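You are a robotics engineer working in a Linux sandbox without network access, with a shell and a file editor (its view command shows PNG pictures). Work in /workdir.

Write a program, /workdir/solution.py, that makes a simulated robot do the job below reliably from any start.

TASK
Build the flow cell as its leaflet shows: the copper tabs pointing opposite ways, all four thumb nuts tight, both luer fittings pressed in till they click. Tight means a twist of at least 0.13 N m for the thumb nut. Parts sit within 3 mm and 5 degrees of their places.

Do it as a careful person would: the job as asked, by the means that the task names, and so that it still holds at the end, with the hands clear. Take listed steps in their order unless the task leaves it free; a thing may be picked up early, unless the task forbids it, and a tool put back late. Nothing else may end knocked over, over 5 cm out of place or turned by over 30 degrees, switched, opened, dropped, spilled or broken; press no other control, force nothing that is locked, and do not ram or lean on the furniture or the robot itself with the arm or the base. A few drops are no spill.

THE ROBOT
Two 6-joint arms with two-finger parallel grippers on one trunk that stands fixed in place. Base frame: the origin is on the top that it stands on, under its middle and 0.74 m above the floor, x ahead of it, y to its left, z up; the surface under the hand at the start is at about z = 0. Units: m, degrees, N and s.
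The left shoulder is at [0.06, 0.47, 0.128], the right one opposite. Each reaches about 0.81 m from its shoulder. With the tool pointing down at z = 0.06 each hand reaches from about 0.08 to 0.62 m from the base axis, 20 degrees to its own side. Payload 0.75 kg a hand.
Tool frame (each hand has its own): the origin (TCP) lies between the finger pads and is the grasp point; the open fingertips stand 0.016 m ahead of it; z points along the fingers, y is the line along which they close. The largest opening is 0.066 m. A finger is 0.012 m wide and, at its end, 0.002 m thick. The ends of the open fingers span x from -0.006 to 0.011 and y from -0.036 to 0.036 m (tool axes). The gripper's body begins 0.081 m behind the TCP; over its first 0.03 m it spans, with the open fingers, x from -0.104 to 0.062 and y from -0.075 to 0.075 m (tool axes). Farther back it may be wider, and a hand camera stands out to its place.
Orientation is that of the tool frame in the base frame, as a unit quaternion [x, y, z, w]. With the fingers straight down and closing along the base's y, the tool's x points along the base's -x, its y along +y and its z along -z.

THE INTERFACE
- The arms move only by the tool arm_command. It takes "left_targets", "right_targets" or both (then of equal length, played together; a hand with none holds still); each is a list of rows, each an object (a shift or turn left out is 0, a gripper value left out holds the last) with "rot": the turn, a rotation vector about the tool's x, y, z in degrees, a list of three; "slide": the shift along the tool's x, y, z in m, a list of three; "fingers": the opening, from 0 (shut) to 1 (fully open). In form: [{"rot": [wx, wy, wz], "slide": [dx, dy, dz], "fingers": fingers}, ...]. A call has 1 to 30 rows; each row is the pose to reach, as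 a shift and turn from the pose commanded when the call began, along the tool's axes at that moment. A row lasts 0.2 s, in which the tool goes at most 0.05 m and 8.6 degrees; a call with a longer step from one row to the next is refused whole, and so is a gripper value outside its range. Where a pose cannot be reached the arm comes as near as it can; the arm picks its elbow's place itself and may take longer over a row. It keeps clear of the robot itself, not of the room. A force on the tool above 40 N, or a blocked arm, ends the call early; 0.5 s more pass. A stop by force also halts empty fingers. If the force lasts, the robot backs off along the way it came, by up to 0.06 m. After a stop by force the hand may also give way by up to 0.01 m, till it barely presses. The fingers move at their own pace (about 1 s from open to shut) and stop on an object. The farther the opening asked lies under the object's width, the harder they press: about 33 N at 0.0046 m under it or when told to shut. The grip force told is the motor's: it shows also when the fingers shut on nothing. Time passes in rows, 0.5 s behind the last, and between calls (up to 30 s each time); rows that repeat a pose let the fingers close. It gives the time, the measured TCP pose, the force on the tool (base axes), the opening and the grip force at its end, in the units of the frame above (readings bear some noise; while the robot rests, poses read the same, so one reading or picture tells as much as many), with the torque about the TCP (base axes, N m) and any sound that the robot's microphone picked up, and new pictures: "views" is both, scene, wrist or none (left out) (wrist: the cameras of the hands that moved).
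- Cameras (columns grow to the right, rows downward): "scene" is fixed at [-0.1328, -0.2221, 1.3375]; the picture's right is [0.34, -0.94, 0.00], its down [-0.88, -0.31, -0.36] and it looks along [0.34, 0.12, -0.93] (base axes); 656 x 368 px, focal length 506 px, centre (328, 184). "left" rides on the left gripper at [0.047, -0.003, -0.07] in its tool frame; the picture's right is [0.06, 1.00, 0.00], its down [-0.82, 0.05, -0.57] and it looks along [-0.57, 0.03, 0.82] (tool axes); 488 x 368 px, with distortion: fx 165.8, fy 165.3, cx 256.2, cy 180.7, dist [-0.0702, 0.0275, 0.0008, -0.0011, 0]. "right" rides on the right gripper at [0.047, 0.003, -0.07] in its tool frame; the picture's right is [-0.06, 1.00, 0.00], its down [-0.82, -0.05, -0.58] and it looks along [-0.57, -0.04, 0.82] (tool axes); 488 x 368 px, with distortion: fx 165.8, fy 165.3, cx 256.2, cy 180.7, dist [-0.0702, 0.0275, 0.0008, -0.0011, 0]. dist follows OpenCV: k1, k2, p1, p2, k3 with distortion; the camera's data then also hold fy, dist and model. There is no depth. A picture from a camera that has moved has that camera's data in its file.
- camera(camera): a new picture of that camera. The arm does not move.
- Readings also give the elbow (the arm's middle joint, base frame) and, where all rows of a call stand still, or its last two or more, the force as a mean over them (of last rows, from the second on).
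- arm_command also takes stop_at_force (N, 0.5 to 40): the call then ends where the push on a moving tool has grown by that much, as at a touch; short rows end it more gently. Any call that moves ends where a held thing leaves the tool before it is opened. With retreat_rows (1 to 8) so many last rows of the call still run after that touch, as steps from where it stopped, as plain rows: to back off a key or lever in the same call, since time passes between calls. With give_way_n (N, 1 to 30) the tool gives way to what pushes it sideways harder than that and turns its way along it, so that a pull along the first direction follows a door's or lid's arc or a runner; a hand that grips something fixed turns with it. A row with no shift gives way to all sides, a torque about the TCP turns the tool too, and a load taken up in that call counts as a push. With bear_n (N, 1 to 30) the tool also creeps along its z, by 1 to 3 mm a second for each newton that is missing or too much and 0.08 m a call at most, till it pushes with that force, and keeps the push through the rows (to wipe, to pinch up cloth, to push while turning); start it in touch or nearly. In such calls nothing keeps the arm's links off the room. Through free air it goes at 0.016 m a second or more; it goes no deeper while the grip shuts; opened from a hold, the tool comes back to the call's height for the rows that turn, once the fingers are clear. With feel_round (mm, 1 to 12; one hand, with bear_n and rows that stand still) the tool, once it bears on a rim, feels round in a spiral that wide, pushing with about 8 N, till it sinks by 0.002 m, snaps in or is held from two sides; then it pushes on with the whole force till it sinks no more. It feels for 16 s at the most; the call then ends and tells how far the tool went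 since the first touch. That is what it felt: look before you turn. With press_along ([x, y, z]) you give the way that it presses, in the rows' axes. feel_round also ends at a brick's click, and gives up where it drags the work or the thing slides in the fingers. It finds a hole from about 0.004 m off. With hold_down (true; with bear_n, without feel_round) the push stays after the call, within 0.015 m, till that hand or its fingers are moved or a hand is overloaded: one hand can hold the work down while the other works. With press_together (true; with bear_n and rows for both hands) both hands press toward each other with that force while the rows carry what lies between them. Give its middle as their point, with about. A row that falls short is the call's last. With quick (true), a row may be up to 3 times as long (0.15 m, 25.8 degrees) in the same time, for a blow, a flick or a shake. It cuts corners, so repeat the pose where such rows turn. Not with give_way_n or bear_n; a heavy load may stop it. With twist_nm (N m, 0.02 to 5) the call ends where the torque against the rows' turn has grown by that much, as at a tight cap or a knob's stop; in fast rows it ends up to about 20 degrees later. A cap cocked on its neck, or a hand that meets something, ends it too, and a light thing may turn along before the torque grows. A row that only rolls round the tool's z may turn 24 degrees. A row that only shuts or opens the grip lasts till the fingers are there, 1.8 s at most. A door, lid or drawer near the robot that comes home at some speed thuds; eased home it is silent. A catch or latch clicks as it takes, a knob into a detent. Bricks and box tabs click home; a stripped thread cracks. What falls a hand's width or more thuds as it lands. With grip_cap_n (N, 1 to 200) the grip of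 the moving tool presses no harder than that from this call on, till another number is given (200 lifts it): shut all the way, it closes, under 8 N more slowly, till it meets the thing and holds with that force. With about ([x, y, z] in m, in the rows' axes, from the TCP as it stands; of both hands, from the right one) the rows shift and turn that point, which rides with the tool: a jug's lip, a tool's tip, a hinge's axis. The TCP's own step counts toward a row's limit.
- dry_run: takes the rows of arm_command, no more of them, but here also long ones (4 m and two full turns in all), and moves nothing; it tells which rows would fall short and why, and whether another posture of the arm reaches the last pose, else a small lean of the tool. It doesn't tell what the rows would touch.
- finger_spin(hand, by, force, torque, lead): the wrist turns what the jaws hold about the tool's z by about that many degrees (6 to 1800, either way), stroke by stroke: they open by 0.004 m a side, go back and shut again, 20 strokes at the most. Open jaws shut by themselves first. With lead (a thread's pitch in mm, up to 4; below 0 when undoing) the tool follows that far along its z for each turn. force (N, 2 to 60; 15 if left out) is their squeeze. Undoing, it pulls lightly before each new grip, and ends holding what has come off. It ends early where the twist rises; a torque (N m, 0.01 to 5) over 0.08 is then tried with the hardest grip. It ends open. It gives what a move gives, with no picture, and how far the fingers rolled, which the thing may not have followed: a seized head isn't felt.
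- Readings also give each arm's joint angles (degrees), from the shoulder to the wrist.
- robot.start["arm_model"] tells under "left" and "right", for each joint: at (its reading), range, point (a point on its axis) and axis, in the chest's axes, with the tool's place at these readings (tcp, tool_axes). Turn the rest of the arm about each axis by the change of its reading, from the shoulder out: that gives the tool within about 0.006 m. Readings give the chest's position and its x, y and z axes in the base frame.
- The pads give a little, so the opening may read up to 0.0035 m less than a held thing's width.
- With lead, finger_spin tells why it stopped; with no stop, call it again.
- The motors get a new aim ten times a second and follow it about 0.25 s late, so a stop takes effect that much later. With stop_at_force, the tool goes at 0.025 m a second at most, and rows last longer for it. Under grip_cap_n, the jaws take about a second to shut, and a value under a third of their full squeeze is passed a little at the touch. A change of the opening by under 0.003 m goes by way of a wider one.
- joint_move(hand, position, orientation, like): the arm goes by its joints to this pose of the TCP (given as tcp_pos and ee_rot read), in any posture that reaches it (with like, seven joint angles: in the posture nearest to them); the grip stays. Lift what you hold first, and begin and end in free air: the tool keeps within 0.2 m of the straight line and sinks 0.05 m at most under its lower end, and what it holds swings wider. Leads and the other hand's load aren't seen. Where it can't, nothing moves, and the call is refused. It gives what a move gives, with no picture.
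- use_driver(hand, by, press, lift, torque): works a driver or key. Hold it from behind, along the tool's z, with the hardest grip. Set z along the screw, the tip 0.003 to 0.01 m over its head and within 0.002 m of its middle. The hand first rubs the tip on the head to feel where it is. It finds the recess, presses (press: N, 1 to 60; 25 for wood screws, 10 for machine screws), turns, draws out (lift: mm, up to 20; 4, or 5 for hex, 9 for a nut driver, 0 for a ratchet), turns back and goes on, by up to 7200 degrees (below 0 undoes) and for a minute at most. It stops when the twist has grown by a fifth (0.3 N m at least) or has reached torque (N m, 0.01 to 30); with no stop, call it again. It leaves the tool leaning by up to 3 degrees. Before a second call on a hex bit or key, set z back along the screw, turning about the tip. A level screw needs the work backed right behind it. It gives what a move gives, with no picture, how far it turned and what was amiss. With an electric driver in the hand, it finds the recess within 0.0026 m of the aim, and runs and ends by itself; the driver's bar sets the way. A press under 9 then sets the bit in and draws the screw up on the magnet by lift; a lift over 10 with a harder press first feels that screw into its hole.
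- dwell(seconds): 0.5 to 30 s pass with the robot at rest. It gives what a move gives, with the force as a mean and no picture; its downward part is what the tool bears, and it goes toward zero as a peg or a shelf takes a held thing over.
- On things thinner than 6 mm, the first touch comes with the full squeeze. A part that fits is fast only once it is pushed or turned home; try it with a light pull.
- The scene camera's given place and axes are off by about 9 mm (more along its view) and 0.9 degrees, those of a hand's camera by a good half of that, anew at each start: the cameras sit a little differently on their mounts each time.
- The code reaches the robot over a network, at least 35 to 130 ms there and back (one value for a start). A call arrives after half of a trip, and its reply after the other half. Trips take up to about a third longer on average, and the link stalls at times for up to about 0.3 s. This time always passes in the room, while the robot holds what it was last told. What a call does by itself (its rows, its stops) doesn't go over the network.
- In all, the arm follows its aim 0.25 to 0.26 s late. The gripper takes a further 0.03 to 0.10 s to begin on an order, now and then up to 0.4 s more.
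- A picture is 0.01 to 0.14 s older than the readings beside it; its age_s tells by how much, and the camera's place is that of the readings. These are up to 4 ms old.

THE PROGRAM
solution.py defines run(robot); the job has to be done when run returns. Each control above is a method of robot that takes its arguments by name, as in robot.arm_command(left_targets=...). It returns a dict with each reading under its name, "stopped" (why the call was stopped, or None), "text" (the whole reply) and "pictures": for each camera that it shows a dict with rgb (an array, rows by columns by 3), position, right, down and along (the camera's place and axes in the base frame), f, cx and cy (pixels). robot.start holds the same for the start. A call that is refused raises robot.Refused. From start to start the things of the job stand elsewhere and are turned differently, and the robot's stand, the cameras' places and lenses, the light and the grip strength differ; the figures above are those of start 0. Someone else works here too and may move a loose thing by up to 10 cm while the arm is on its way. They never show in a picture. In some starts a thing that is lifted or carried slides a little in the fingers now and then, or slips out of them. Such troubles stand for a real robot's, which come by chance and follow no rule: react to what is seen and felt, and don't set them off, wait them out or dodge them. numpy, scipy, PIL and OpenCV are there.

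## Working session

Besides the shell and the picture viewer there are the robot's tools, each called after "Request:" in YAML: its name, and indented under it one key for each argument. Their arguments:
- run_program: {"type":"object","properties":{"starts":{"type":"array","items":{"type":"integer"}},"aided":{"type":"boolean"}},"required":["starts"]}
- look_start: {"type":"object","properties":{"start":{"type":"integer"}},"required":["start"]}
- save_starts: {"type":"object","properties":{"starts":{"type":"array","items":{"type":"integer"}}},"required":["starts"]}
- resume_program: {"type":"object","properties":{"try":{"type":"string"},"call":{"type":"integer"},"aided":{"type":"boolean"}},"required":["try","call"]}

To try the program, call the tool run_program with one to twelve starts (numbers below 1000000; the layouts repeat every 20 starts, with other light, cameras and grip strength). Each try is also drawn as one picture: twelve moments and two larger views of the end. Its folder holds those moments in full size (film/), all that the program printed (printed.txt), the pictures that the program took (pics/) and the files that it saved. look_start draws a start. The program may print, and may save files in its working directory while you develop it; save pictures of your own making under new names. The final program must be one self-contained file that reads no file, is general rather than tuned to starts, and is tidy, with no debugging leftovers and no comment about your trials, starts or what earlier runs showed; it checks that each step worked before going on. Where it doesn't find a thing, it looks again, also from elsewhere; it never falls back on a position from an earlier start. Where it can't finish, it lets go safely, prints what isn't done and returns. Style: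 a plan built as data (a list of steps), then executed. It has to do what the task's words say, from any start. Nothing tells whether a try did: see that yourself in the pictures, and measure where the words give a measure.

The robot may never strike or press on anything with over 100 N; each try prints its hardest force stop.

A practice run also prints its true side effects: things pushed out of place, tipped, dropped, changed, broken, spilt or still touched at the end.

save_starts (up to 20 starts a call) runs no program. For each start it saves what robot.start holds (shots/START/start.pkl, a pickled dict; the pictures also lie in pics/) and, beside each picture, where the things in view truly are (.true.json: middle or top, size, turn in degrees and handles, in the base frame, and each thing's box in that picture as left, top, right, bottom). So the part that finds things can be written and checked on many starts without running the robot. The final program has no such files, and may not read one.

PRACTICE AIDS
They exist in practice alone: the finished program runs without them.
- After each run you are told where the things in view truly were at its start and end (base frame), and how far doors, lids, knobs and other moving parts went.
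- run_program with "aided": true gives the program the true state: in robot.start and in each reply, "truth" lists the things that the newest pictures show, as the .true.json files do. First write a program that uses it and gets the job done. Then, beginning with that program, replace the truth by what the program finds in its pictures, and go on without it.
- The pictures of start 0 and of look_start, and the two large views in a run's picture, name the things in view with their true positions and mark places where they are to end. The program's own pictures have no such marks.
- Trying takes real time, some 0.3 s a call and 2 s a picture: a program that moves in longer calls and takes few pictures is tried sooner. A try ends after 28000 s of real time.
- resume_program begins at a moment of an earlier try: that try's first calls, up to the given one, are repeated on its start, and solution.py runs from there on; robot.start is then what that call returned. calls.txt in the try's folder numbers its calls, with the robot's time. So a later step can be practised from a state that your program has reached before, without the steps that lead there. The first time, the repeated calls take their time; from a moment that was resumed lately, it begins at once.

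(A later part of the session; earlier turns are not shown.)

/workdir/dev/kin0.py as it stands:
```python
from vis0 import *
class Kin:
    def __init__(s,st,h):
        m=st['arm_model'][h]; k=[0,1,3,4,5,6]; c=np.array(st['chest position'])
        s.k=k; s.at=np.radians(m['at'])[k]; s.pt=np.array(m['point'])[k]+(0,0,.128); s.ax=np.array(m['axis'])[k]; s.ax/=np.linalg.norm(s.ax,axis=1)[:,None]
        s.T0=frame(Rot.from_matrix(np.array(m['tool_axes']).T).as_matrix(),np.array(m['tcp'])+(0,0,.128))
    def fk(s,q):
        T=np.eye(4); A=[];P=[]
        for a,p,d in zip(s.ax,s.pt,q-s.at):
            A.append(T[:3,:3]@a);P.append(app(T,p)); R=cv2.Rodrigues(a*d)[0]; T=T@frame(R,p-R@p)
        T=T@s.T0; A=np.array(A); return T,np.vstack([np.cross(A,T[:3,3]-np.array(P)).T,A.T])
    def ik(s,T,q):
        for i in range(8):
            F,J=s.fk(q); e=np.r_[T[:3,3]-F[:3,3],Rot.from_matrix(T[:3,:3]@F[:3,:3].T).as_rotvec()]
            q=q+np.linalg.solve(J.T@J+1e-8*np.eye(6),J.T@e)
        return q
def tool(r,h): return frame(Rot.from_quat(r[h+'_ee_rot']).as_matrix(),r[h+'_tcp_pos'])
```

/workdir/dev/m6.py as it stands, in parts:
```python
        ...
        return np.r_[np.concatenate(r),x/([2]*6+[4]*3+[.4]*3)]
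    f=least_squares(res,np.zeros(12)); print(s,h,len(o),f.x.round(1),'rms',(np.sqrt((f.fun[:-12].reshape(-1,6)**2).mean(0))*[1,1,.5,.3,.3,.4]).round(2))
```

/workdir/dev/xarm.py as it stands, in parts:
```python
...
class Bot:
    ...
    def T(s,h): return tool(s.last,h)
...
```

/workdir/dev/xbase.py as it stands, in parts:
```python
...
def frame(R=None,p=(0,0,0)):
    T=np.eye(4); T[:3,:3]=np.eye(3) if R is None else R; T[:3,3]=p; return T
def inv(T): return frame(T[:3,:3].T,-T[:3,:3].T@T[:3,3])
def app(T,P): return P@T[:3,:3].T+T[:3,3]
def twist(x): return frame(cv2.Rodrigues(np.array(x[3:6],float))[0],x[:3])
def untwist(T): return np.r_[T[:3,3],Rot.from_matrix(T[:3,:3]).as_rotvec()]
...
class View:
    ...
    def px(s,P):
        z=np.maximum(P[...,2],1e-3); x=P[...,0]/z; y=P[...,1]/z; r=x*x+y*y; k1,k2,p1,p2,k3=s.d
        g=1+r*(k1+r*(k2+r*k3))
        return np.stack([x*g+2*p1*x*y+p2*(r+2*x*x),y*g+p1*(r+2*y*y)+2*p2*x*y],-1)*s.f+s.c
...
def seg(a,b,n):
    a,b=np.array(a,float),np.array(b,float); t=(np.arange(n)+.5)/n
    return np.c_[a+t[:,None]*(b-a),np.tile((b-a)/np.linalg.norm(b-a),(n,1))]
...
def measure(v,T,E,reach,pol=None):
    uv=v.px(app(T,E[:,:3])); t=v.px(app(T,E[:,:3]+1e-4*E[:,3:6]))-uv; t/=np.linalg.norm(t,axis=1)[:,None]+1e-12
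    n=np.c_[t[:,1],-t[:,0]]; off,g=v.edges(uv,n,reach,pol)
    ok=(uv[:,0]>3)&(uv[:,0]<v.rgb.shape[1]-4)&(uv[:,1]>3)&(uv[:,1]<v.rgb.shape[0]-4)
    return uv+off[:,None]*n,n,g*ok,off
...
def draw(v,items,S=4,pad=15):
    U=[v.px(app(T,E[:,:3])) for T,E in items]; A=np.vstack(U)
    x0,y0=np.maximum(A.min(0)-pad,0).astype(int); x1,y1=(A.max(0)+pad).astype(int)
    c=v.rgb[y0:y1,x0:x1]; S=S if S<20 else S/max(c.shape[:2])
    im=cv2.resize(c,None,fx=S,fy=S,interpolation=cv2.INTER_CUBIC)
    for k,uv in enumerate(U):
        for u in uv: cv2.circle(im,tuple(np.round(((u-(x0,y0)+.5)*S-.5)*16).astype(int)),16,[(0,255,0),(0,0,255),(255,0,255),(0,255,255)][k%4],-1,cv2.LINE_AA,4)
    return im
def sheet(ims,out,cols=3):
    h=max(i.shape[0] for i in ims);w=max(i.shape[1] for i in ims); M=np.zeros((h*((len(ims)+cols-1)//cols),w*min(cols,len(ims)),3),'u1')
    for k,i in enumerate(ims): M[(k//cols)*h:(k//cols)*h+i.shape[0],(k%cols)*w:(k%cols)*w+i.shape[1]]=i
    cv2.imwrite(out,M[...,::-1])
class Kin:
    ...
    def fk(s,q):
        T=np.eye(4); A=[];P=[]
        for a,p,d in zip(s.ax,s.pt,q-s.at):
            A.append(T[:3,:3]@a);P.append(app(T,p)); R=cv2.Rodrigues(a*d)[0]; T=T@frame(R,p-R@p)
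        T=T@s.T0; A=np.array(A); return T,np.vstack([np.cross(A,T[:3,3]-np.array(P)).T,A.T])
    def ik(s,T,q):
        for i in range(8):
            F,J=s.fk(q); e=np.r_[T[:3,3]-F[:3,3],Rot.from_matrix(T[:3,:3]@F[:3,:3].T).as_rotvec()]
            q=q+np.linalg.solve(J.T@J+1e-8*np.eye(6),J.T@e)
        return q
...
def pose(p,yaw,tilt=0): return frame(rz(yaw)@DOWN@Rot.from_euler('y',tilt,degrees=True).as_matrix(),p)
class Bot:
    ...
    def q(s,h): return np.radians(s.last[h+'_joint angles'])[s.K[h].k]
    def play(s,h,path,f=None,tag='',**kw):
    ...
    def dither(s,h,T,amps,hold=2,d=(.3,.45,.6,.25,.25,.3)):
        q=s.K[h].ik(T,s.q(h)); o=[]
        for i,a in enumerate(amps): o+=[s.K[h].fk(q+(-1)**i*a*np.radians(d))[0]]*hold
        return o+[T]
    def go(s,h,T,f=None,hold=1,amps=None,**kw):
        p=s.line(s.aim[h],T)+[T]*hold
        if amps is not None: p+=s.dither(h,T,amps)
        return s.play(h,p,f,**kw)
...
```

```bash
cd /workdir/dev; cat > m8.py <<'E'
from kin0 import *
from scipy.optimize import least_squares
from scipy.sparse import lil_matrix
cams={}
for s in range(20):
    st=pickle.load(open(f'../shots/{s}/start.pkl','rb'))
    for h in('left','right'): cams[s,h]=[(View(st['pictures'][h]),st[h+'_grip_width'])]
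for s in (1,2,5,8):
    for t,h,r,a in pickle.load(open(f'../runs/005_start{s}/log.pkl','rb')):
        if t=='finger': cams[s,h].append((View(r['pictures'][h]),r[h+'_grip_width']))
nom={}
for h in('left','right'):
    X=[]
    for s in (1,2,5,8):
        for t,hh,r,a in pickle.load(open(f'../runs/005_start{s}/log.pkl','rb')):
            if hh==h and h in r.get('pictures',{}): X.append(inv(tool(r,h))@View(r['pictures'][h]).T)
    nom[h]=frame(Rot.from_matrix([x[:3,:3] for x in X]).mean().as_matrix(),np.mean([x[:3,3] for x in X],0)); print(h,nom[h].round(5),np.std([untwist(x) for x in X],0))
def fingers(g,w):
    E=[]
    for sg in(1,-1):
        P=lambda x,y,z:np.array([x,sg*(w/2+y),z])
        for a,b,n in((P(g[0],g[1],.014),P(g[2],g[3],-.03),30),(P(g[4],g[5],.014),P(g[6],g[7],-.005),20),(P(g[4]-.0005,g[8],.016),P(g[0]+.0005,g[8],.016),6)):
            e=seg(a,b,n); flip=(n==30)==(sg>0); E.append(e*[1,1,1,*[1 if flip else -1]*3])
    return np.vstack(E)
g=np.array([-.003,0,-.012,0,.003,.002,.009,.012,0.])
# initial mounts from the dark silhouette's tips
M={}
for k,vs in cams.items():
    v,w=vs[0]; gr=v.img.max(2); m=(gr<np.clip(np.median(gr[330:,:60])*2.2+12,50,95)).astype('u1'); m=cv2.morphologyEx(m,cv2.MORPH_OPEN,np.ones((3,3)))
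    best=None; E=fingers(g,w)
    G=np.stack(np.meshgrid(*[np.arange(-.016,.0161,.001)]*3),-1).reshape(-1,3); A=inv(nom[k[1]])
    P=app(A,E[::2,:3])[None]-G[:,None]; uv=v.px(P); t=v.px(P+1e-4*E[::2,3:]@A[:3,:3].T)-uv; t/=np.linalg.norm(t,axis=2)[...,None]; n=np.stack([t[...,1],-t[...,0]],-1)
    dark=cv2.GaussianBlur(np.clip((gr-50)/50,0,1),(0,0),1.5); f=lambda u:cv2.remap(dark,u[:18000,:,0].astype('f4'),u[:18000,:,1].astype('f4'),1); ff=lambda u:np.vstack([f(u),f(u[18000:])])
    sc=np.abs((ff(uv+3*n)-ff(uv-3*n)).mean(1)); M[k]=np.r_[G[sc.argmax()],0,0,0]
keys=list(cams)
for reach in (10,7,5,3,2,2):
    D=[(i,v,w,measure(v,inv(nom[k[1]]@twist(M[k])),fingers(g,w),reach)) for i,k in enumerate(keys) for v,w in cams[k]]
    def res(x):
        o=[((v.px(app(inv(nom[keys[i][1]]@twist(x[9+6*i:15+6*i])),fingers(x[:9],w)[:,:3]))-m[0])*m[1]).sum(1)*np.clip((m[2]-4)/10,0,1)*(w>.01) for i,v,w,m in D]
        return np.r_[np.concatenate(o),(x[9:].reshape(-1,6)/([.005]*3+[.008]*3)).ravel()*.5]
    S=lil_matrix((112*len(D)+6*len(keys),9+6*len(keys)))
    for a,(i,v,w,m) in enumerate(D): S[112*a:112*a+112,:9]=1; S[112*a:112*a+112,9+6*i:15+6*i]=1
    for a in range(6*len(keys)): S[112*len(D)+a,9+a]=1
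    f=least_squares(res,np.r_[g,np.concatenate([M[k] for k in keys])],loss='cauchy',f_scale=reach/4,x_scale=1e-3,jac_sparsity=S,max_nfev=15)
    g=f.x[:9]; M={k:f.x[9+6*i:15+6*i] for i,k in enumerate(keys)}; print((g*1000).round(2),np.median(np.abs(f.fun)))
A=np.array([np.r_[nom[k[1]][:3,:3]@M[k][:3]*1000,np.degrees(M[k][3:])] for k in keys]); print('mean',A.mean(0),'sd',A.std(0),'max',np.abs(A).max(0))
print('bad',[(keys[i],round(np.median(np.abs(f.fun[112*a:112*a+112])),2)) for a,(i,v,w,m) in enumerate(D) if np.percentile(np.abs(f.fun[112*a:112*a+112]),70)>.5])
for k in keys:
    if k[0] in(1,2,5,6,8): print(k,(M[k]*np.r_[[1000]*3,[57.3]*3]).round(1))
ims=[]
for k,j in [((1,'left'),0),((1,'left'),2),((2,'right'),1),((6,'right'),0)]:
    v,w=cams[k][j]; v.rgb=((v.rgb/255)**.6*255).astype('u1'); ims.append(draw(v,[(inv(nom[k[1]]@twist(M[k])),fingers(g,w))],S=700))
sheet(ims,'../tmp/a.png',2)
E
time python3 m8.py
```

```text
left [[ 0.0597 -0.8164 -0.5744  0.0473]
 [ 0.9982  0.0487  0.0346 -0.0029]
 [-0.0003 -0.5754  0.8179 -0.0696]
 [ 0.      0.      0.      1.    ]] [0.0002 0.0002 0.0001 0.0013 0.0012 0.0011]
right [[-0.0601 -0.8167 -0.5739  0.0475]
 [ 0.9982 -0.049  -0.0348  0.003 ]
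 [ 0.0003 -0.575   0.8182 -0.0698]
 [ 0.      0.      0.      1.    ]] [0.0006 0.0006 0.0002 0.0011 0.0017 0.0011]
[ -4.38   0.23 -13.8    1.27   4.6    2.09   8.08  11.48   1.17] 0.3316098001815659
[ -4.77   0.35 -15.58   2.29   4.84   1.88   8.26  11.19   1.19] 0.26346181162838855
[ -4.79   0.37 -16.5    2.8    4.82   1.8    8.32  11.14   1.2 ] 0.23910177280788986
[ -4.76   0.37 -17.06   3.07   4.83   1.78   8.39  11.02   1.14] 0.21495496009565251
[ -4.7    0.33 -17.48   3.28   4.88   1.76   8.43  10.95   1.15] 0.19179175307727553
[ -4.57   0.27 -17.87   3.48   4.89   1.74   8.48  10.87   1.16] 0.1808499779296278
mean [-2.1181 -0.1462 -5.5578  0.0005 -0.0004 -0.0003] sd [4.3569 3.9234 5.4736 0.002  0.0029 0.0039] max [10.2291  9.2013 15.3569  0.0049  0.0096  0.0145]
bad [((1, 'right'), np.float64(0.4)), ((3, 'right'), np.float64(0.45)), ((5, 'left'), np.float64(0.48)), ((5, 'left'), np.float64(0.4)), ((5, 'left'), np.float64(0.48)), ((5, 'left'), np.float64(0.26)), ((5, 'right'), np.float64(0.37)), ((7, 'right'), np.float64(0.39)), ((9, 'left'), np.float64(0.37)), ((14, 'left'), np.float64(0.37)), ((15, 'right'), np.float64(0.33)), ((18, 'left'), np.float64(0.44)), ((19, 'right'), np.float64(0.39))]
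(1, 'left') [  0.6   6.6 -12.2   0.   -0.    0. ]
(1, 'right') [-2.9  0.4  0.7  0.   0.   0. ]
(2, 'left') [-2.6  0.7 -5.   0.  -0.  -0. ]
(2, 'right') [ 4.4 -0.1 -9.1  0.   0.  -0. ]
(5, 'left') [ 5.6  4.6  0.3  0.  -0.  -0. ]
(5, 'right') [-4.4 -3.5 10.5  0.  -0.  -0. ]
(6, 'left') [-3.2  1.4 -1.3 -0.  -0.  -0. ]
(6, 'right') [ 1.8  8.6 -5.6  0.  -0.   0. ]
(8, 'left') [-6.9  9.8 -3.4  0.  -0.   0. ]
(8, 'right') [ 3.4 -0.1 -2.3  0.   0.   0. ]
real	1m42.827s
user	1m40.821s
sys	0m2.348s
```

View /workdir/tmp/a.png

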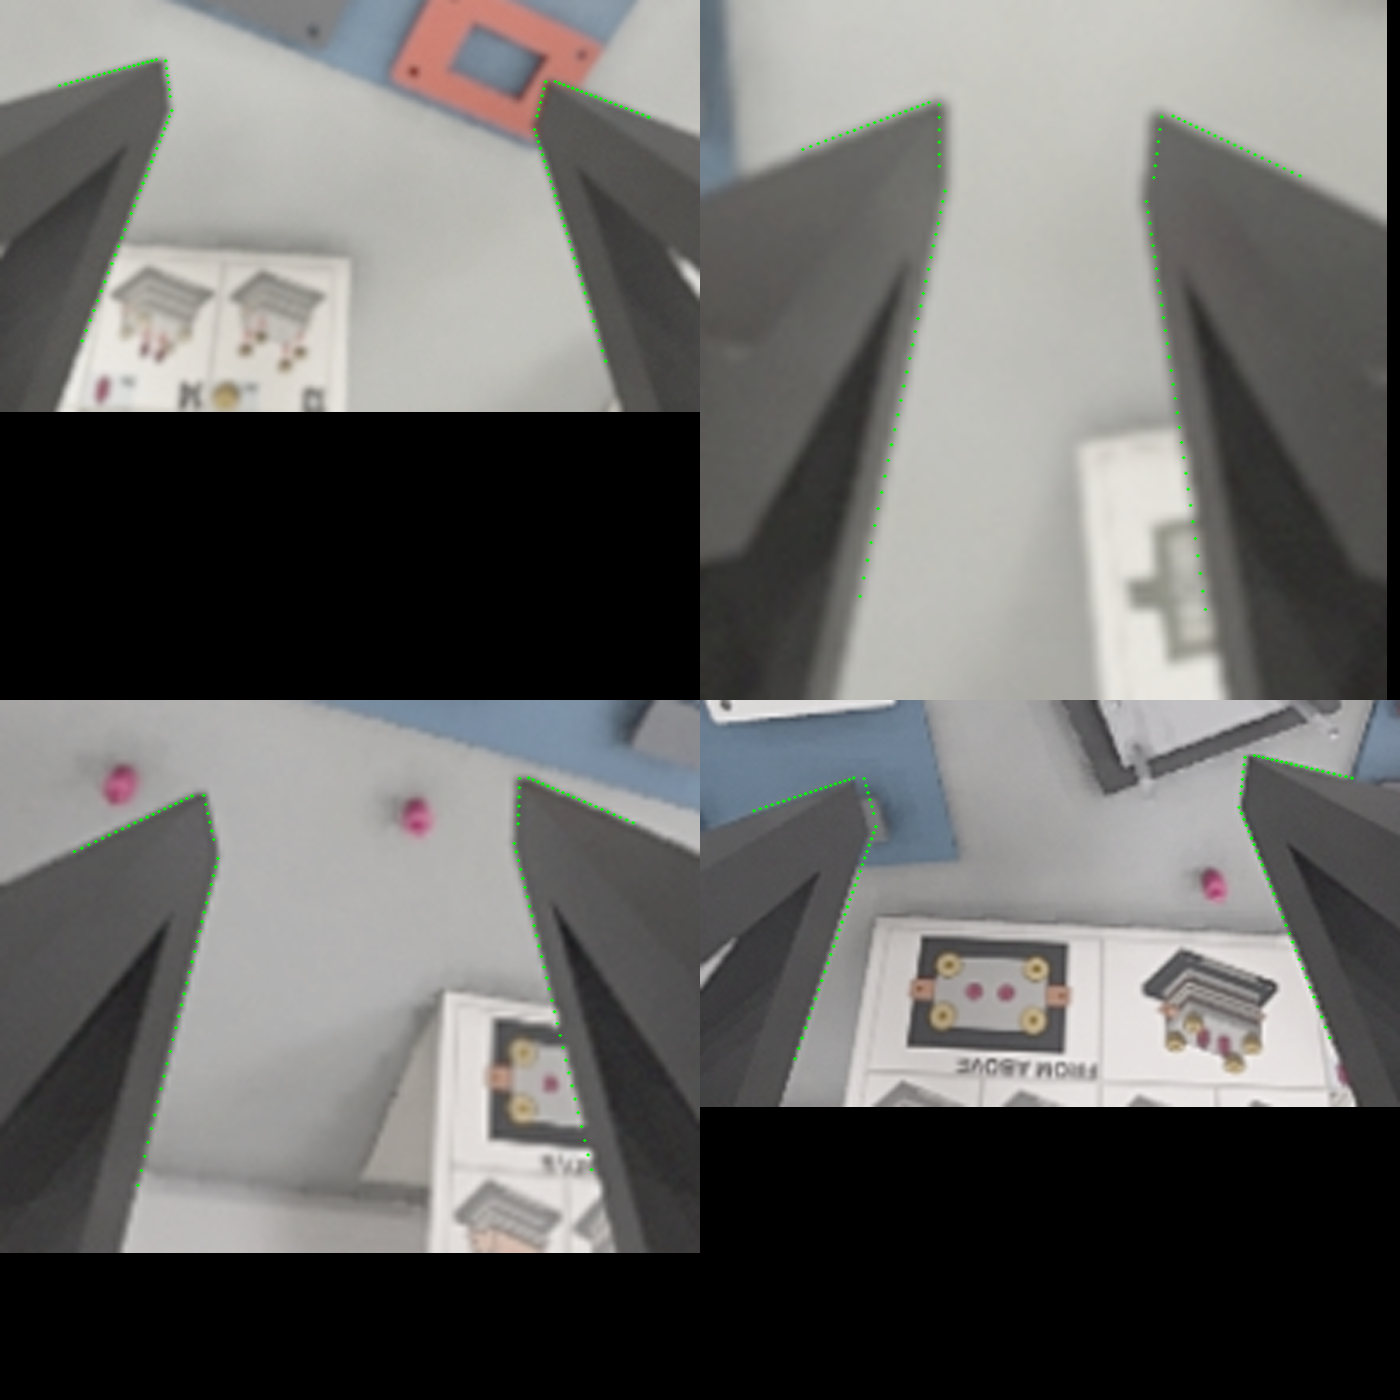

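```bash
cd /workdir/dev; python3 - <<'E'
s=open('m8.py').read()
a=s.index('for reach in (10,7'); b=s.index('A=np.array([np.r_[nom')
s=s[:a]+'''for reach in (10,7,5,4,3,3,2,2,2,1.5,1.5):
  D=[(i,v,w,measure(v,inv(nom[k[1]]@twist(M[k])),fingers(g,w),reach,np.ones(112)*POL)) for i,k in enumerate(keys) for v,w in cams[k] if w>.01]
  for it in range(3):
    N=9+6*len(keys); H=np.zeros((N,N)); B=np.zeros(N); RR=[]
    for i,v,w,m in D:
        f=lambda x:((v.px(app(inv(nom[keys[i][1]]@twist(x[9:])),fingers(x[:9],w)[:,:3]))-m[0])*m[1]).sum(1)
        x=np.r_[g,M[keys[i]]]; r=f(x); J=np.stack([(f(x+e*1e-5)-r)/1e-5 for e in np.eye(15)],1); W=np.clip((m[2]-4)/10,0,1)/(1+(r/(reach/3))**2)**2
        ix=np.r_[0:9,9+6*i:15+6*i]; H[np.ix_(ix,ix)]+=J.T@(J*W[:,None]); B[ix]+=J.T@(W*r); RR.append(np.abs(r))
    x=np.r_[g,np.concatenate([M[k] for k in keys])]; P=np.r_[np.zeros(9),np.tile(1/np.array([.005]*3+[.008]*3)**2,len(keys))]*.5
    x-=np.linalg.solve(H+np.diag(P+1),B+P*x); g=x[:9]; M={k:x[9+6*i:15+6*i] for i,k in enumerate(keys)}
  print((g*1000).round(2),np.median(RR))
'''+s[b:]
s=s.replace("keys=list(cams)","""keys=list(cams)
v,w=cams[keys[0]][0]; POL=max((1,-1),key=lambda p:measure(v,inv(nom['left']@twist(M[keys[0]])),fingers(g,w),4,np.ones(112)*p)[2].mean()); print('POL',POL)""")
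import re
s=re.sub(r"print\('bad'.*\n","print('bad',[(keys[d[0]],round(np.percentile(r,70),2)) for d,r in zip(D,RR) if np.percentile(r,70)>.35])\n",s)
open('m8.py','w').write(s)
E
time python3 m8.py | tail -n +9
```

```text
POL -1
[ -1.54  -0.26 -16.83   3.51   8.     0.2   11.68   8.49  -2.24] 0.15138836440687378
[ -2.06  -0.06 -18.14   4.4    7.62   1.48  11.44  10.02  -2.22] 0.12417419494451193
[ -2.42   0.05 -18.47   4.51   7.82   2.12  11.67  10.36  -2.5 ] 0.10651869434696687
[ -2.58   0.1  -18.61   4.55   7.94   2.2   11.76  10.48  -2.62] 0.1026329406390678
[ -2.91   0.19 -18.93   4.65   8.16   2.54  11.91  10.97  -3.02] 0.09946356252075994
[ -3.08   0.24 -19.09   4.69   8.27   2.71  11.99  11.22  -3.27] 0.10100026317898822
[ -3.29   0.3  -19.29   4.75   8.41   2.91  12.1   11.49  -3.61] 0.09414920470031979
[ -3.31   0.31 -19.32   4.76   8.43   2.9   12.1   11.52  -3.73] 0.09811448323261504
[ -3.36   0.32 -19.37   4.77   8.45   3.    12.13  11.6   -3.83] 0.09762902694141717
[ -3.38   0.33 -19.38   4.77   8.47   2.98  12.13  11.64  -3.87] 0.09662233511571787
[ -3.36   0.32 -19.37   4.77   8.45   2.98  12.11  11.64  -3.85] 0.09685476894015513
mean [ 0.0002 -0.2991 -0.156  -0.0026  0.0876  0.0094] sd [4.3765 3.8403 5.5811 0.1696 0.2    0.3426] max [ 9.4747  9.5573 15.5062  0.4145  0.5405  1.003 ]
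bad [((2, 'left'), np.float64(0.43)), ((5, 'right'), np.float64(0.44))]
(1, 'left') [ 0.   1.3 -9.1 -0.3  0.4  0.2]
(1, 'right') [-3.2 -4.1  3.9  0.2  0.3  0.7]
(2, 'left') [-3.1 -3.7 -2.   0.1  0.3 -0.2]
(2, 'right') [ 3.3 -3.8 -6.9  0.4  0.5 -0.4]
(5, 'left') [ 4.8 -0.1  3.3  0.1  0.4 -1. ]
(5, 'right') [-4.2 -8.  13.3  0.  -0.2 -0.2]
(6, 'left') [-3.5 -3.2  1.4 -0.   0.1 -0.2]
(6, 'right') [ 1.7  2.4 -1.  -0.4  0.1  0.4]
(8, 'left') [-6.8  4.8 -0.3 -0.1 -0.   0.1]
(8, 'right') [ 3.  -4.4  0.5  0.2  0.1 -0.1]
real	0m47.343s
user	0m45.921s
sys	0m2.464s
```

```bash
cd /workdir/dev; python3 - <<'E'
s=open('m8.py').read()
s=s.replace("(P(g[4]-.0005,g[8],.016),P(g[0]+.0005,g[8],.016),6)","(P(.007,g[8],g[9]),P(-.001,g[10],g[11]),6)")
s=s.replace("g=np.array([-.003,0,-.012,0,.003,.002,.009,.012,0.])","g=np.array([-3.36,.32,-19.37,4.77,8.45,2.98,12.11,11.64,0,20,0,20])/1000")
s=s.replace("9+6","12+6").replace("15+6","18+6").replace("x[9:]","x[12:]").replace("x[:9]","x[:12]").replace("np.eye(15)","np.eye(18)").replace("0:9,","0:12,").replace("np.zeros(9)","np.zeros(12)")
s=s.replace("(10,7,5,4,3,3,2,2,2,1.5,1.5)","(6,5,4,3,3,2,2,1.5,1.5)").replace("S=700","S=500").replace("'../tmp/a.png',2","'../tmp/a.png',4")
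open('m8.py','w').write(s)
E
time python3 m8.py | tail -n +9
```

```text
POL -1
[ -3.43   0.41 -19.45   4.86   8.8    3.56  12.54  12.05  -0.15  23.77  -2.09  20.06] 0.11334768743708926
[ -3.4    0.34 -19.43   4.79   8.46   3.2   12.15  11.76  -0.44  23.55  -1.81  20.58] 0.10222963397947482
[ -3.4    0.33 -19.42   4.79   8.46   3.16  12.16  11.68  -0.24  24.07  -1.94  20.47] 0.10021020185186333
[ -3.42   0.34 -19.41   4.78   8.48   3.1   12.16  11.67  -0.37  23.68  -1.71  21.32] 0.09762379911303307
[ -3.42   0.34 -19.43   4.79   8.47   3.09  12.16  11.66  -0.23  23.99  -2.01  20.83] 0.09823370469287947
[ -3.42   0.34 -19.41   4.78   8.47   3.09  12.16  11.66  -0.35  23.63  -1.97  21.21] 0.09695987964959432
[ -3.42   0.34 -19.41   4.78   8.48   3.07  12.16  11.66  -0.09  24.25  -2.45  20.17] 0.09714613880857878
[ -3.42   0.34 -19.41   4.78   8.48   3.06  12.16  11.65  -0.08  24.29  -2.62  19.72] 0.09667003200314409
[ -3.42   0.34 -19.41   4.78   8.48   3.07  12.16  11.65  -0.06  24.36  -2.61  19.61] 0.09550566460810545
mean [ 0.     -0.302   0.0028 -0.0012  0.0886  0.0075] sd [4.3684 3.8334 5.5806 0.1745 0.2006 0.3463] max [ 9.4505  9.5309 15.6336  0.4276  0.5228  1.0072]
bad [((2, 'left'), np.float64(0.43)), ((5, 'right'), np.float64(0.44))]
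(1, 'left') [ 0.   1.1 -8.9 -0.4  0.4  0.2]
(1, 'right') [-3.2 -4.2  4.   0.2  0.3  0.7]
(2, 'left') [-3.1 -3.8 -1.9  0.1  0.3 -0.2]
(2, 'right') [ 3.2 -3.9 -6.8  0.4  0.5 -0.4]
(5, 'left') [ 4.8 -0.1  3.4  0.1  0.4 -1. ]
(5, 'right') [-4.3 -8.1 13.4  0.1 -0.2 -0.2]
(6, 'left') [-3.5 -3.3  1.5 -0.   0.1 -0.2]
(6, 'right') [ 1.7  2.3 -0.8 -0.4  0.1  0.4]
(8, 'left') [-6.8  4.7 -0.2 -0.1 -0.   0.1]
(8, 'right') [ 3.  -4.5  0.6  0.2  0.1 -0.1]
real	0m43.556s
user	0m42.369s
sys	0m2.369s
```

View /workdir/tmp/a.png

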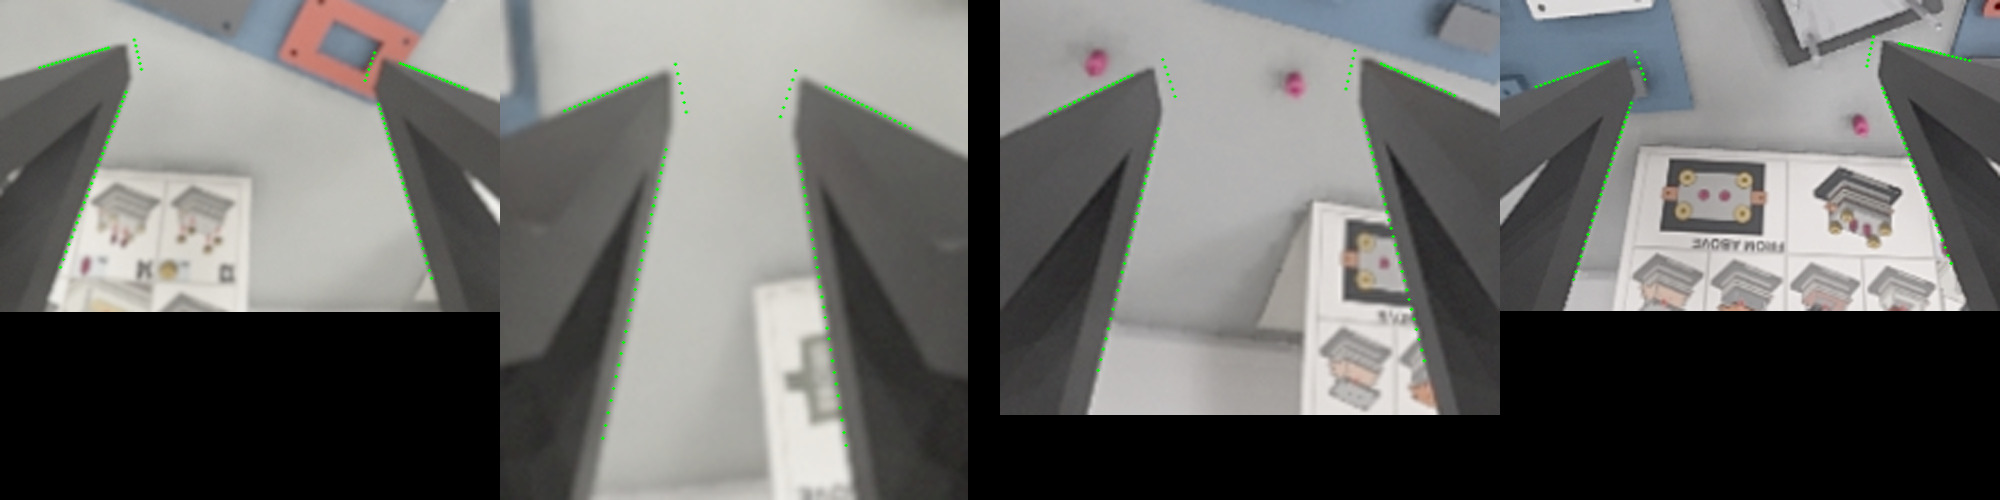

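```bash
cd /workdir/dev; sed -i 's/flip=(n==30)==(sg>0)/flip=(n!=20)==(sg>0)/; s/0,20,0,20\])/0,17,0,17])/' m8.py; python3 m8.py | tail -n +18 | head -4
```

```text
[ -3.41   0.34 -19.42   4.79   8.52   2.96  12.2   11.53   0.06  17.73  -0.02  17.61] 0.08603738793650784
mean [ 0.0026 -0.2936  0.0015 -0.0027  0.0853  0.012 ] sd [4.358  3.8399 5.6086 0.1797 0.2229 0.3524] max [ 9.4561  9.5748 15.513   0.4958  0.6255  0.9936]
bad [((2, 'left'), np.float64(0.4)), ((5, 'right'), np.float64(0.41))]
(1, 'left') [-0.   1.3 -9.1 -0.3  0.4  0.2]
```

```bash
cd /workdir
cat dev/xbase.py > solution.py; cat >> solution.py <<'E'
def run(robot):
    b=Bot(robot); rng=np.random.default_rng(0)
    b.go('left',pose([0.3,0.36,0.25],-20)); h='right'; K=b.K[h]
    c=np.array([.28,-.05,.14]); b.go(h,pose(c,45))
    sg=np.array([1,-1,-1,1,1,1.])
    def off(T,a): return K.fk(K.ik(T,b.q(h))+np.radians(a))[0]
    kinds={'run1':lambda T:[off(T,sg*1.5)]*2+[T]*2,
      'run3':lambda T:[off(T,sg*1.5)]*2+[off(T,sg*1),off(T,sg*.5),T,T],
      'run8':lambda T:[off(T,sg*1.5)]*2+[off(T,sg*a) for a in np.linspace(1.5,0,9)[1:]]+[T],
      'down':lambda T:[off(T,sg*np.array([1.5,0,0,1,1,1]))@frame(p=(0,0,-.02))]*2+[T@frame(p=(0,0,-.01)),T,T],
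      'fast':lambda T:b.dither(h,T,np.linspace(2.5,0.3,14),hold=1),
      'slow':lambda T:b.dither(h,T,np.linspace(1.7,0.5,13),hold=2)}
    for name,f in kinds.items():
        E=[];Q=[]
        for k in range(14):
            if k<10: T=pose(c+rng.uniform(-.003,.003,3),45+rng.uniform(-1,1),rng.uniform(-1,1))
            b.play(h,f(T)); R=b.T(h); E.append((R[:3,3]-T[:3,3])*1000); Q.append(np.degrees(K.ik(R,b.q(h))-K.ik(T,b.q(h))))
        E=np.array(E);Q=np.array(Q); print(name,E.mean(0).round(1),'sd',E[:10].std(0).round(2),'same',E[9:].std(0).round(2),'q',Q.mean(0).round(2),Q[:10].std(0).round(2))
E
```

```text
(no output)
```

Request:
run_program:
  starts: [6,3]

```text
start 6: the program ran to its end; ended at 247 s after 86 calls; force stops 0; side effects: none; picture: runs/007_start6/film.png
truly, at the start (base frame, m): cell base middle [0.361, -0.033, 0.041], turned -66.0 degrees; copper collector middle [0.26, 0.25, 0.016], turned 90.0 degrees; graphite electrode middle [0.262, -0.228, 0.018], turned -84.0 degrees; gasket middle [0.35, 0.115, 0.016], turned -90.0 degrees; flow frame middle [0.26, 0.115, 0.019], turned -90.0 degrees; membrane plate middle [0.275, -0.352, 0.016], turned -84.0 degrees; flow frame middle [0.352, -0.218, 0.019], turned -84.0 degrees; gasket middle [0.44, 0.24, 0.016], turned -90.0 degrees; graphite electrode middle [0.44, 0.115, 0.018], turned -90.0 degrees; copper collector middle [0.366, -0.353, 0.016], turned -84.0 degrees; end plate middle [0.35, 0.24, 0.02], turned -90.0 degrees; carbon felt block middle [0.441, -0.209, 0.019], turned -84.0 degrees; thumb nut middle [0.569, 0.257, 0.008], turned 173.0 degrees; thumb nut middle [0.144, -0.028, 0.008], turned -142.0 degrees; thumb nut middle [0.231, -0.02, 0.008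], turned 47.0 degrees; thumb nut middle [0.132, 0.04, 0.008], turned 98.0 degrees
truly, at the end (base frame, m): cell base middle [0.361, -0.033, 0.041], turned -66.0 degrees; copper collector middle [0.26, 0.25, 0.016], turned 90.0 degrees; graphite electrode middle [0.262, -0.228, 0.018], turned -84.0 degrees; gasket middle [0.35, 0.115, 0.016], turned -90.0 degrees; flow frame middle [0.26, 0.115, 0.019], turned -90.0 degrees; membrane plate middle [0.275, -0.352, 0.016], turned -84.0 degrees; flow frame middle [0.352, -0.218, 0.019], turned -84.0 degrees; gasket middle [0.44, 0.24, 0.016], turned -90.0 degrees; graphite electrode middle [0.44, 0.115, 0.018], turned -90.0 degrees; copper collector middle [0.366, -0.353, 0.016], turned -84.0 degrees; end plate middle [0.35, 0.24, 0.02], turned -90.0 degrees; carbon felt block middle [0.441, -0.209, 0.019], turned -84.0 degrees; thumb nut middle [0.569, 0.257, 0.008], turned 173.0 degrees; thumb nut middle [0.144, -0.028, 0.008], turned -142.0 degrees; thumb nut middle [0.231, -0.02, 0.008], turned 47.0 degrees; thumb nut middle [0.132, 0.04, 0.008], turned 98.0 degrees
run1 [-1.6  1.3  5.4] sd [0.78 0.55 1.04] same [0.5  0.85 1.34] q [ 0.32 -0.61 -0.05 -0.17 -0.11  0.44] [0.09 0.13 0.32 0.16 0.21 0.16]
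run3 [-1.9  2.2  5.4] sd [0.51 0.61 0.81] same [0.3  0.61 0.95] q [ 0.37 -0.47 -0.29 -0.12  0.    0.42] [0.08 0.16 0.3  0.12 0.27 0.13]
run8 [-2.3  2.1  5.1] sd [0.49 0.52 0.84] same [0.31 0.11 0.46] q [ 0.37 -0.55 -0.09 -0.03 -0.17  0.35] [0.1  0.1  0.15 0.12 0.22 0.18]
down [-1.3  1.9  1. ] sd [0.4  0.67 3.49] same [0.6  0.2  1.17] q [ 0.3   0.08 -0.31 -0.13  0.06  0.36] [0.05 0.42 0.32 0.1  0.23 0.09]
fast [ 0.1  0.1 -2.3] sd [0.63 0.79 1.42] same [0.69 0.54 0.78] q [ 0.13  0.25  0.06 -0.3  -0.1   0.11] [0.07 0.24 0.31 0.11 0.21 0.18]
slow [-0.4 -1.2 -2. ] sd [0.53 0.83 1.37] same [0.3  0.36 1.11] q [ 0.08  0.14  0.17 -0.25  0.15  0.09] [0.07 0.13 0.15 0.08 0.11 0.1 ]

start 3: the program ran to its end; ended at 247 s after 86 calls; force stops 0; side effects: none; picture: runs/007_start3/film.png
truly, at the start (base frame, m): cell base middle [0.282, -0.035, 0.041], turned -17.0 degrees; copper collector middle [0.127, 0.272, 0.016], turned 100.0 degrees; graphite electrode middle [0.168, -0.246, 0.018], turned -71.0 degrees; gasket middle [0.238, 0.154, 0.016], turned -80.0 degrees; flow frame middle [0.149, 0.139, 0.019], turned -80.0 degrees; membrane plate middle [0.209, -0.364, 0.016], turned -71.0 degrees; flow frame middle [0.253, -0.216, 0.019], turned -71.0 degrees; gasket middle [0.306, 0.292, 0.016], turned -80.0 degrees; graphite electrode middle [0.327, 0.169, 0.018], turned -80.0 degrees; copper collector middle [0.297, -0.344, 0.016], turned -71.0 degrees; end plate middle [0.218, 0.277, 0.02], turned -80.0 degrees; carbon felt block middle [0.338, -0.186, 0.019], turned -71.0 degrees; thumb nut middle [0.161, -0.073, 0.008], turned 107.0 degrees; thumb nut middle [0.421, -0.056, 0.008], turned -69.0 degrees; thumb nut middle [0.497, -0.016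, 0.008], turned -64.0 degrees; thumb nut middle [0.464, -0.107, 0.008], turned -91.0 degrees
truly, at the end (base frame, m): cell base middle [0.282, -0.035, 0.041], turned -17.0 degrees; copper collector middle [0.127, 0.272, 0.016], turned 100.0 degrees; graphite electrode middle [0.168, -0.246, 0.018], turned -71.0 degrees; gasket middle [0.238, 0.154, 0.016], turned -80.0 degrees; flow frame middle [0.149, 0.139, 0.019], turned -80.0 degrees; membrane plate middle [0.209, -0.364, 0.016], turned -71.0 degrees; flow frame middle [0.253, -0.216, 0.019], turned -71.0 degrees; gasket middle [0.306, 0.292, 0.016], turned -80.0 degrees; graphite electrode middle [0.327, 0.169, 0.018], turned -80.0 degrees; copper collector middle [0.297, -0.344, 0.016], turned -71.0 degrees; end plate middle [0.218, 0.277, 0.02], turned -80.0 degrees; carbon felt block middle [0.338, -0.186, 0.019], turned -71.0 degrees; thumb nut middle [0.161, -0.073, 0.008], turned 107.0 degrees; thumb nut middle [0.421, -0.056, 0.008], turned -69.0 degrees; thumb nut middle [0.497, -0.016, 0.008], turned -64.0 degrees; thumb nut middle [0.464, -0.107, 0.008], turned -91.0 degrees
run1 [-0.4  1.3  4.7] sd [1.02 1.02 1.05] same [1.05 0.85 1.13] q [ 0.16 -0.35 -0.35 -0.11  0.11  0.56] [0.09 0.29 0.55 0.1  0.31 0.09]
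run3 [-1.4  2.   4.5] sd [0.3  0.47 0.6 ] same [0.61 0.39 1.17] q [ 0.32 -0.4  -0.24 -0.15 -0.08  0.59] [0.06 0.13 0.18 0.12 0.19 0.1 ]
run8 [-1.3  2.3  4.5] sd [0.36 0.48 0.81] same [0.42 0.49 1.14] q [ 0.34 -0.29 -0.42 -0.18  0.05  0.62] [0.07 0.16 0.23 0.09 0.19 0.19]
down [ 0.1  2.1 -0.6] sd [0.64 0.67 3.25] same [0.85 0.85 1.08] q [ 0.18  0.41 -0.53 -0.18  0.1   0.52] [0.11 0.39 0.28 0.18 0.23 0.12]
fast [ 0.4  0.1 -2.8] sd [0.92 0.73 1.56] same [0.8  0.66 1.45] q [ 0.09  0.39 -0.08 -0.31  0.04  0.25] [0.08 0.2  0.26 0.07 0.17 0.18]
slow [ 0.  -0.9 -4. ] sd [0.42 0.71 1.09] same [0.53 0.72 1.32] q [ 0.03  0.42  0.1  -0.21  0.13  0.23] [0.06 0.11 0.18 0.12 0.22 0.11]
```

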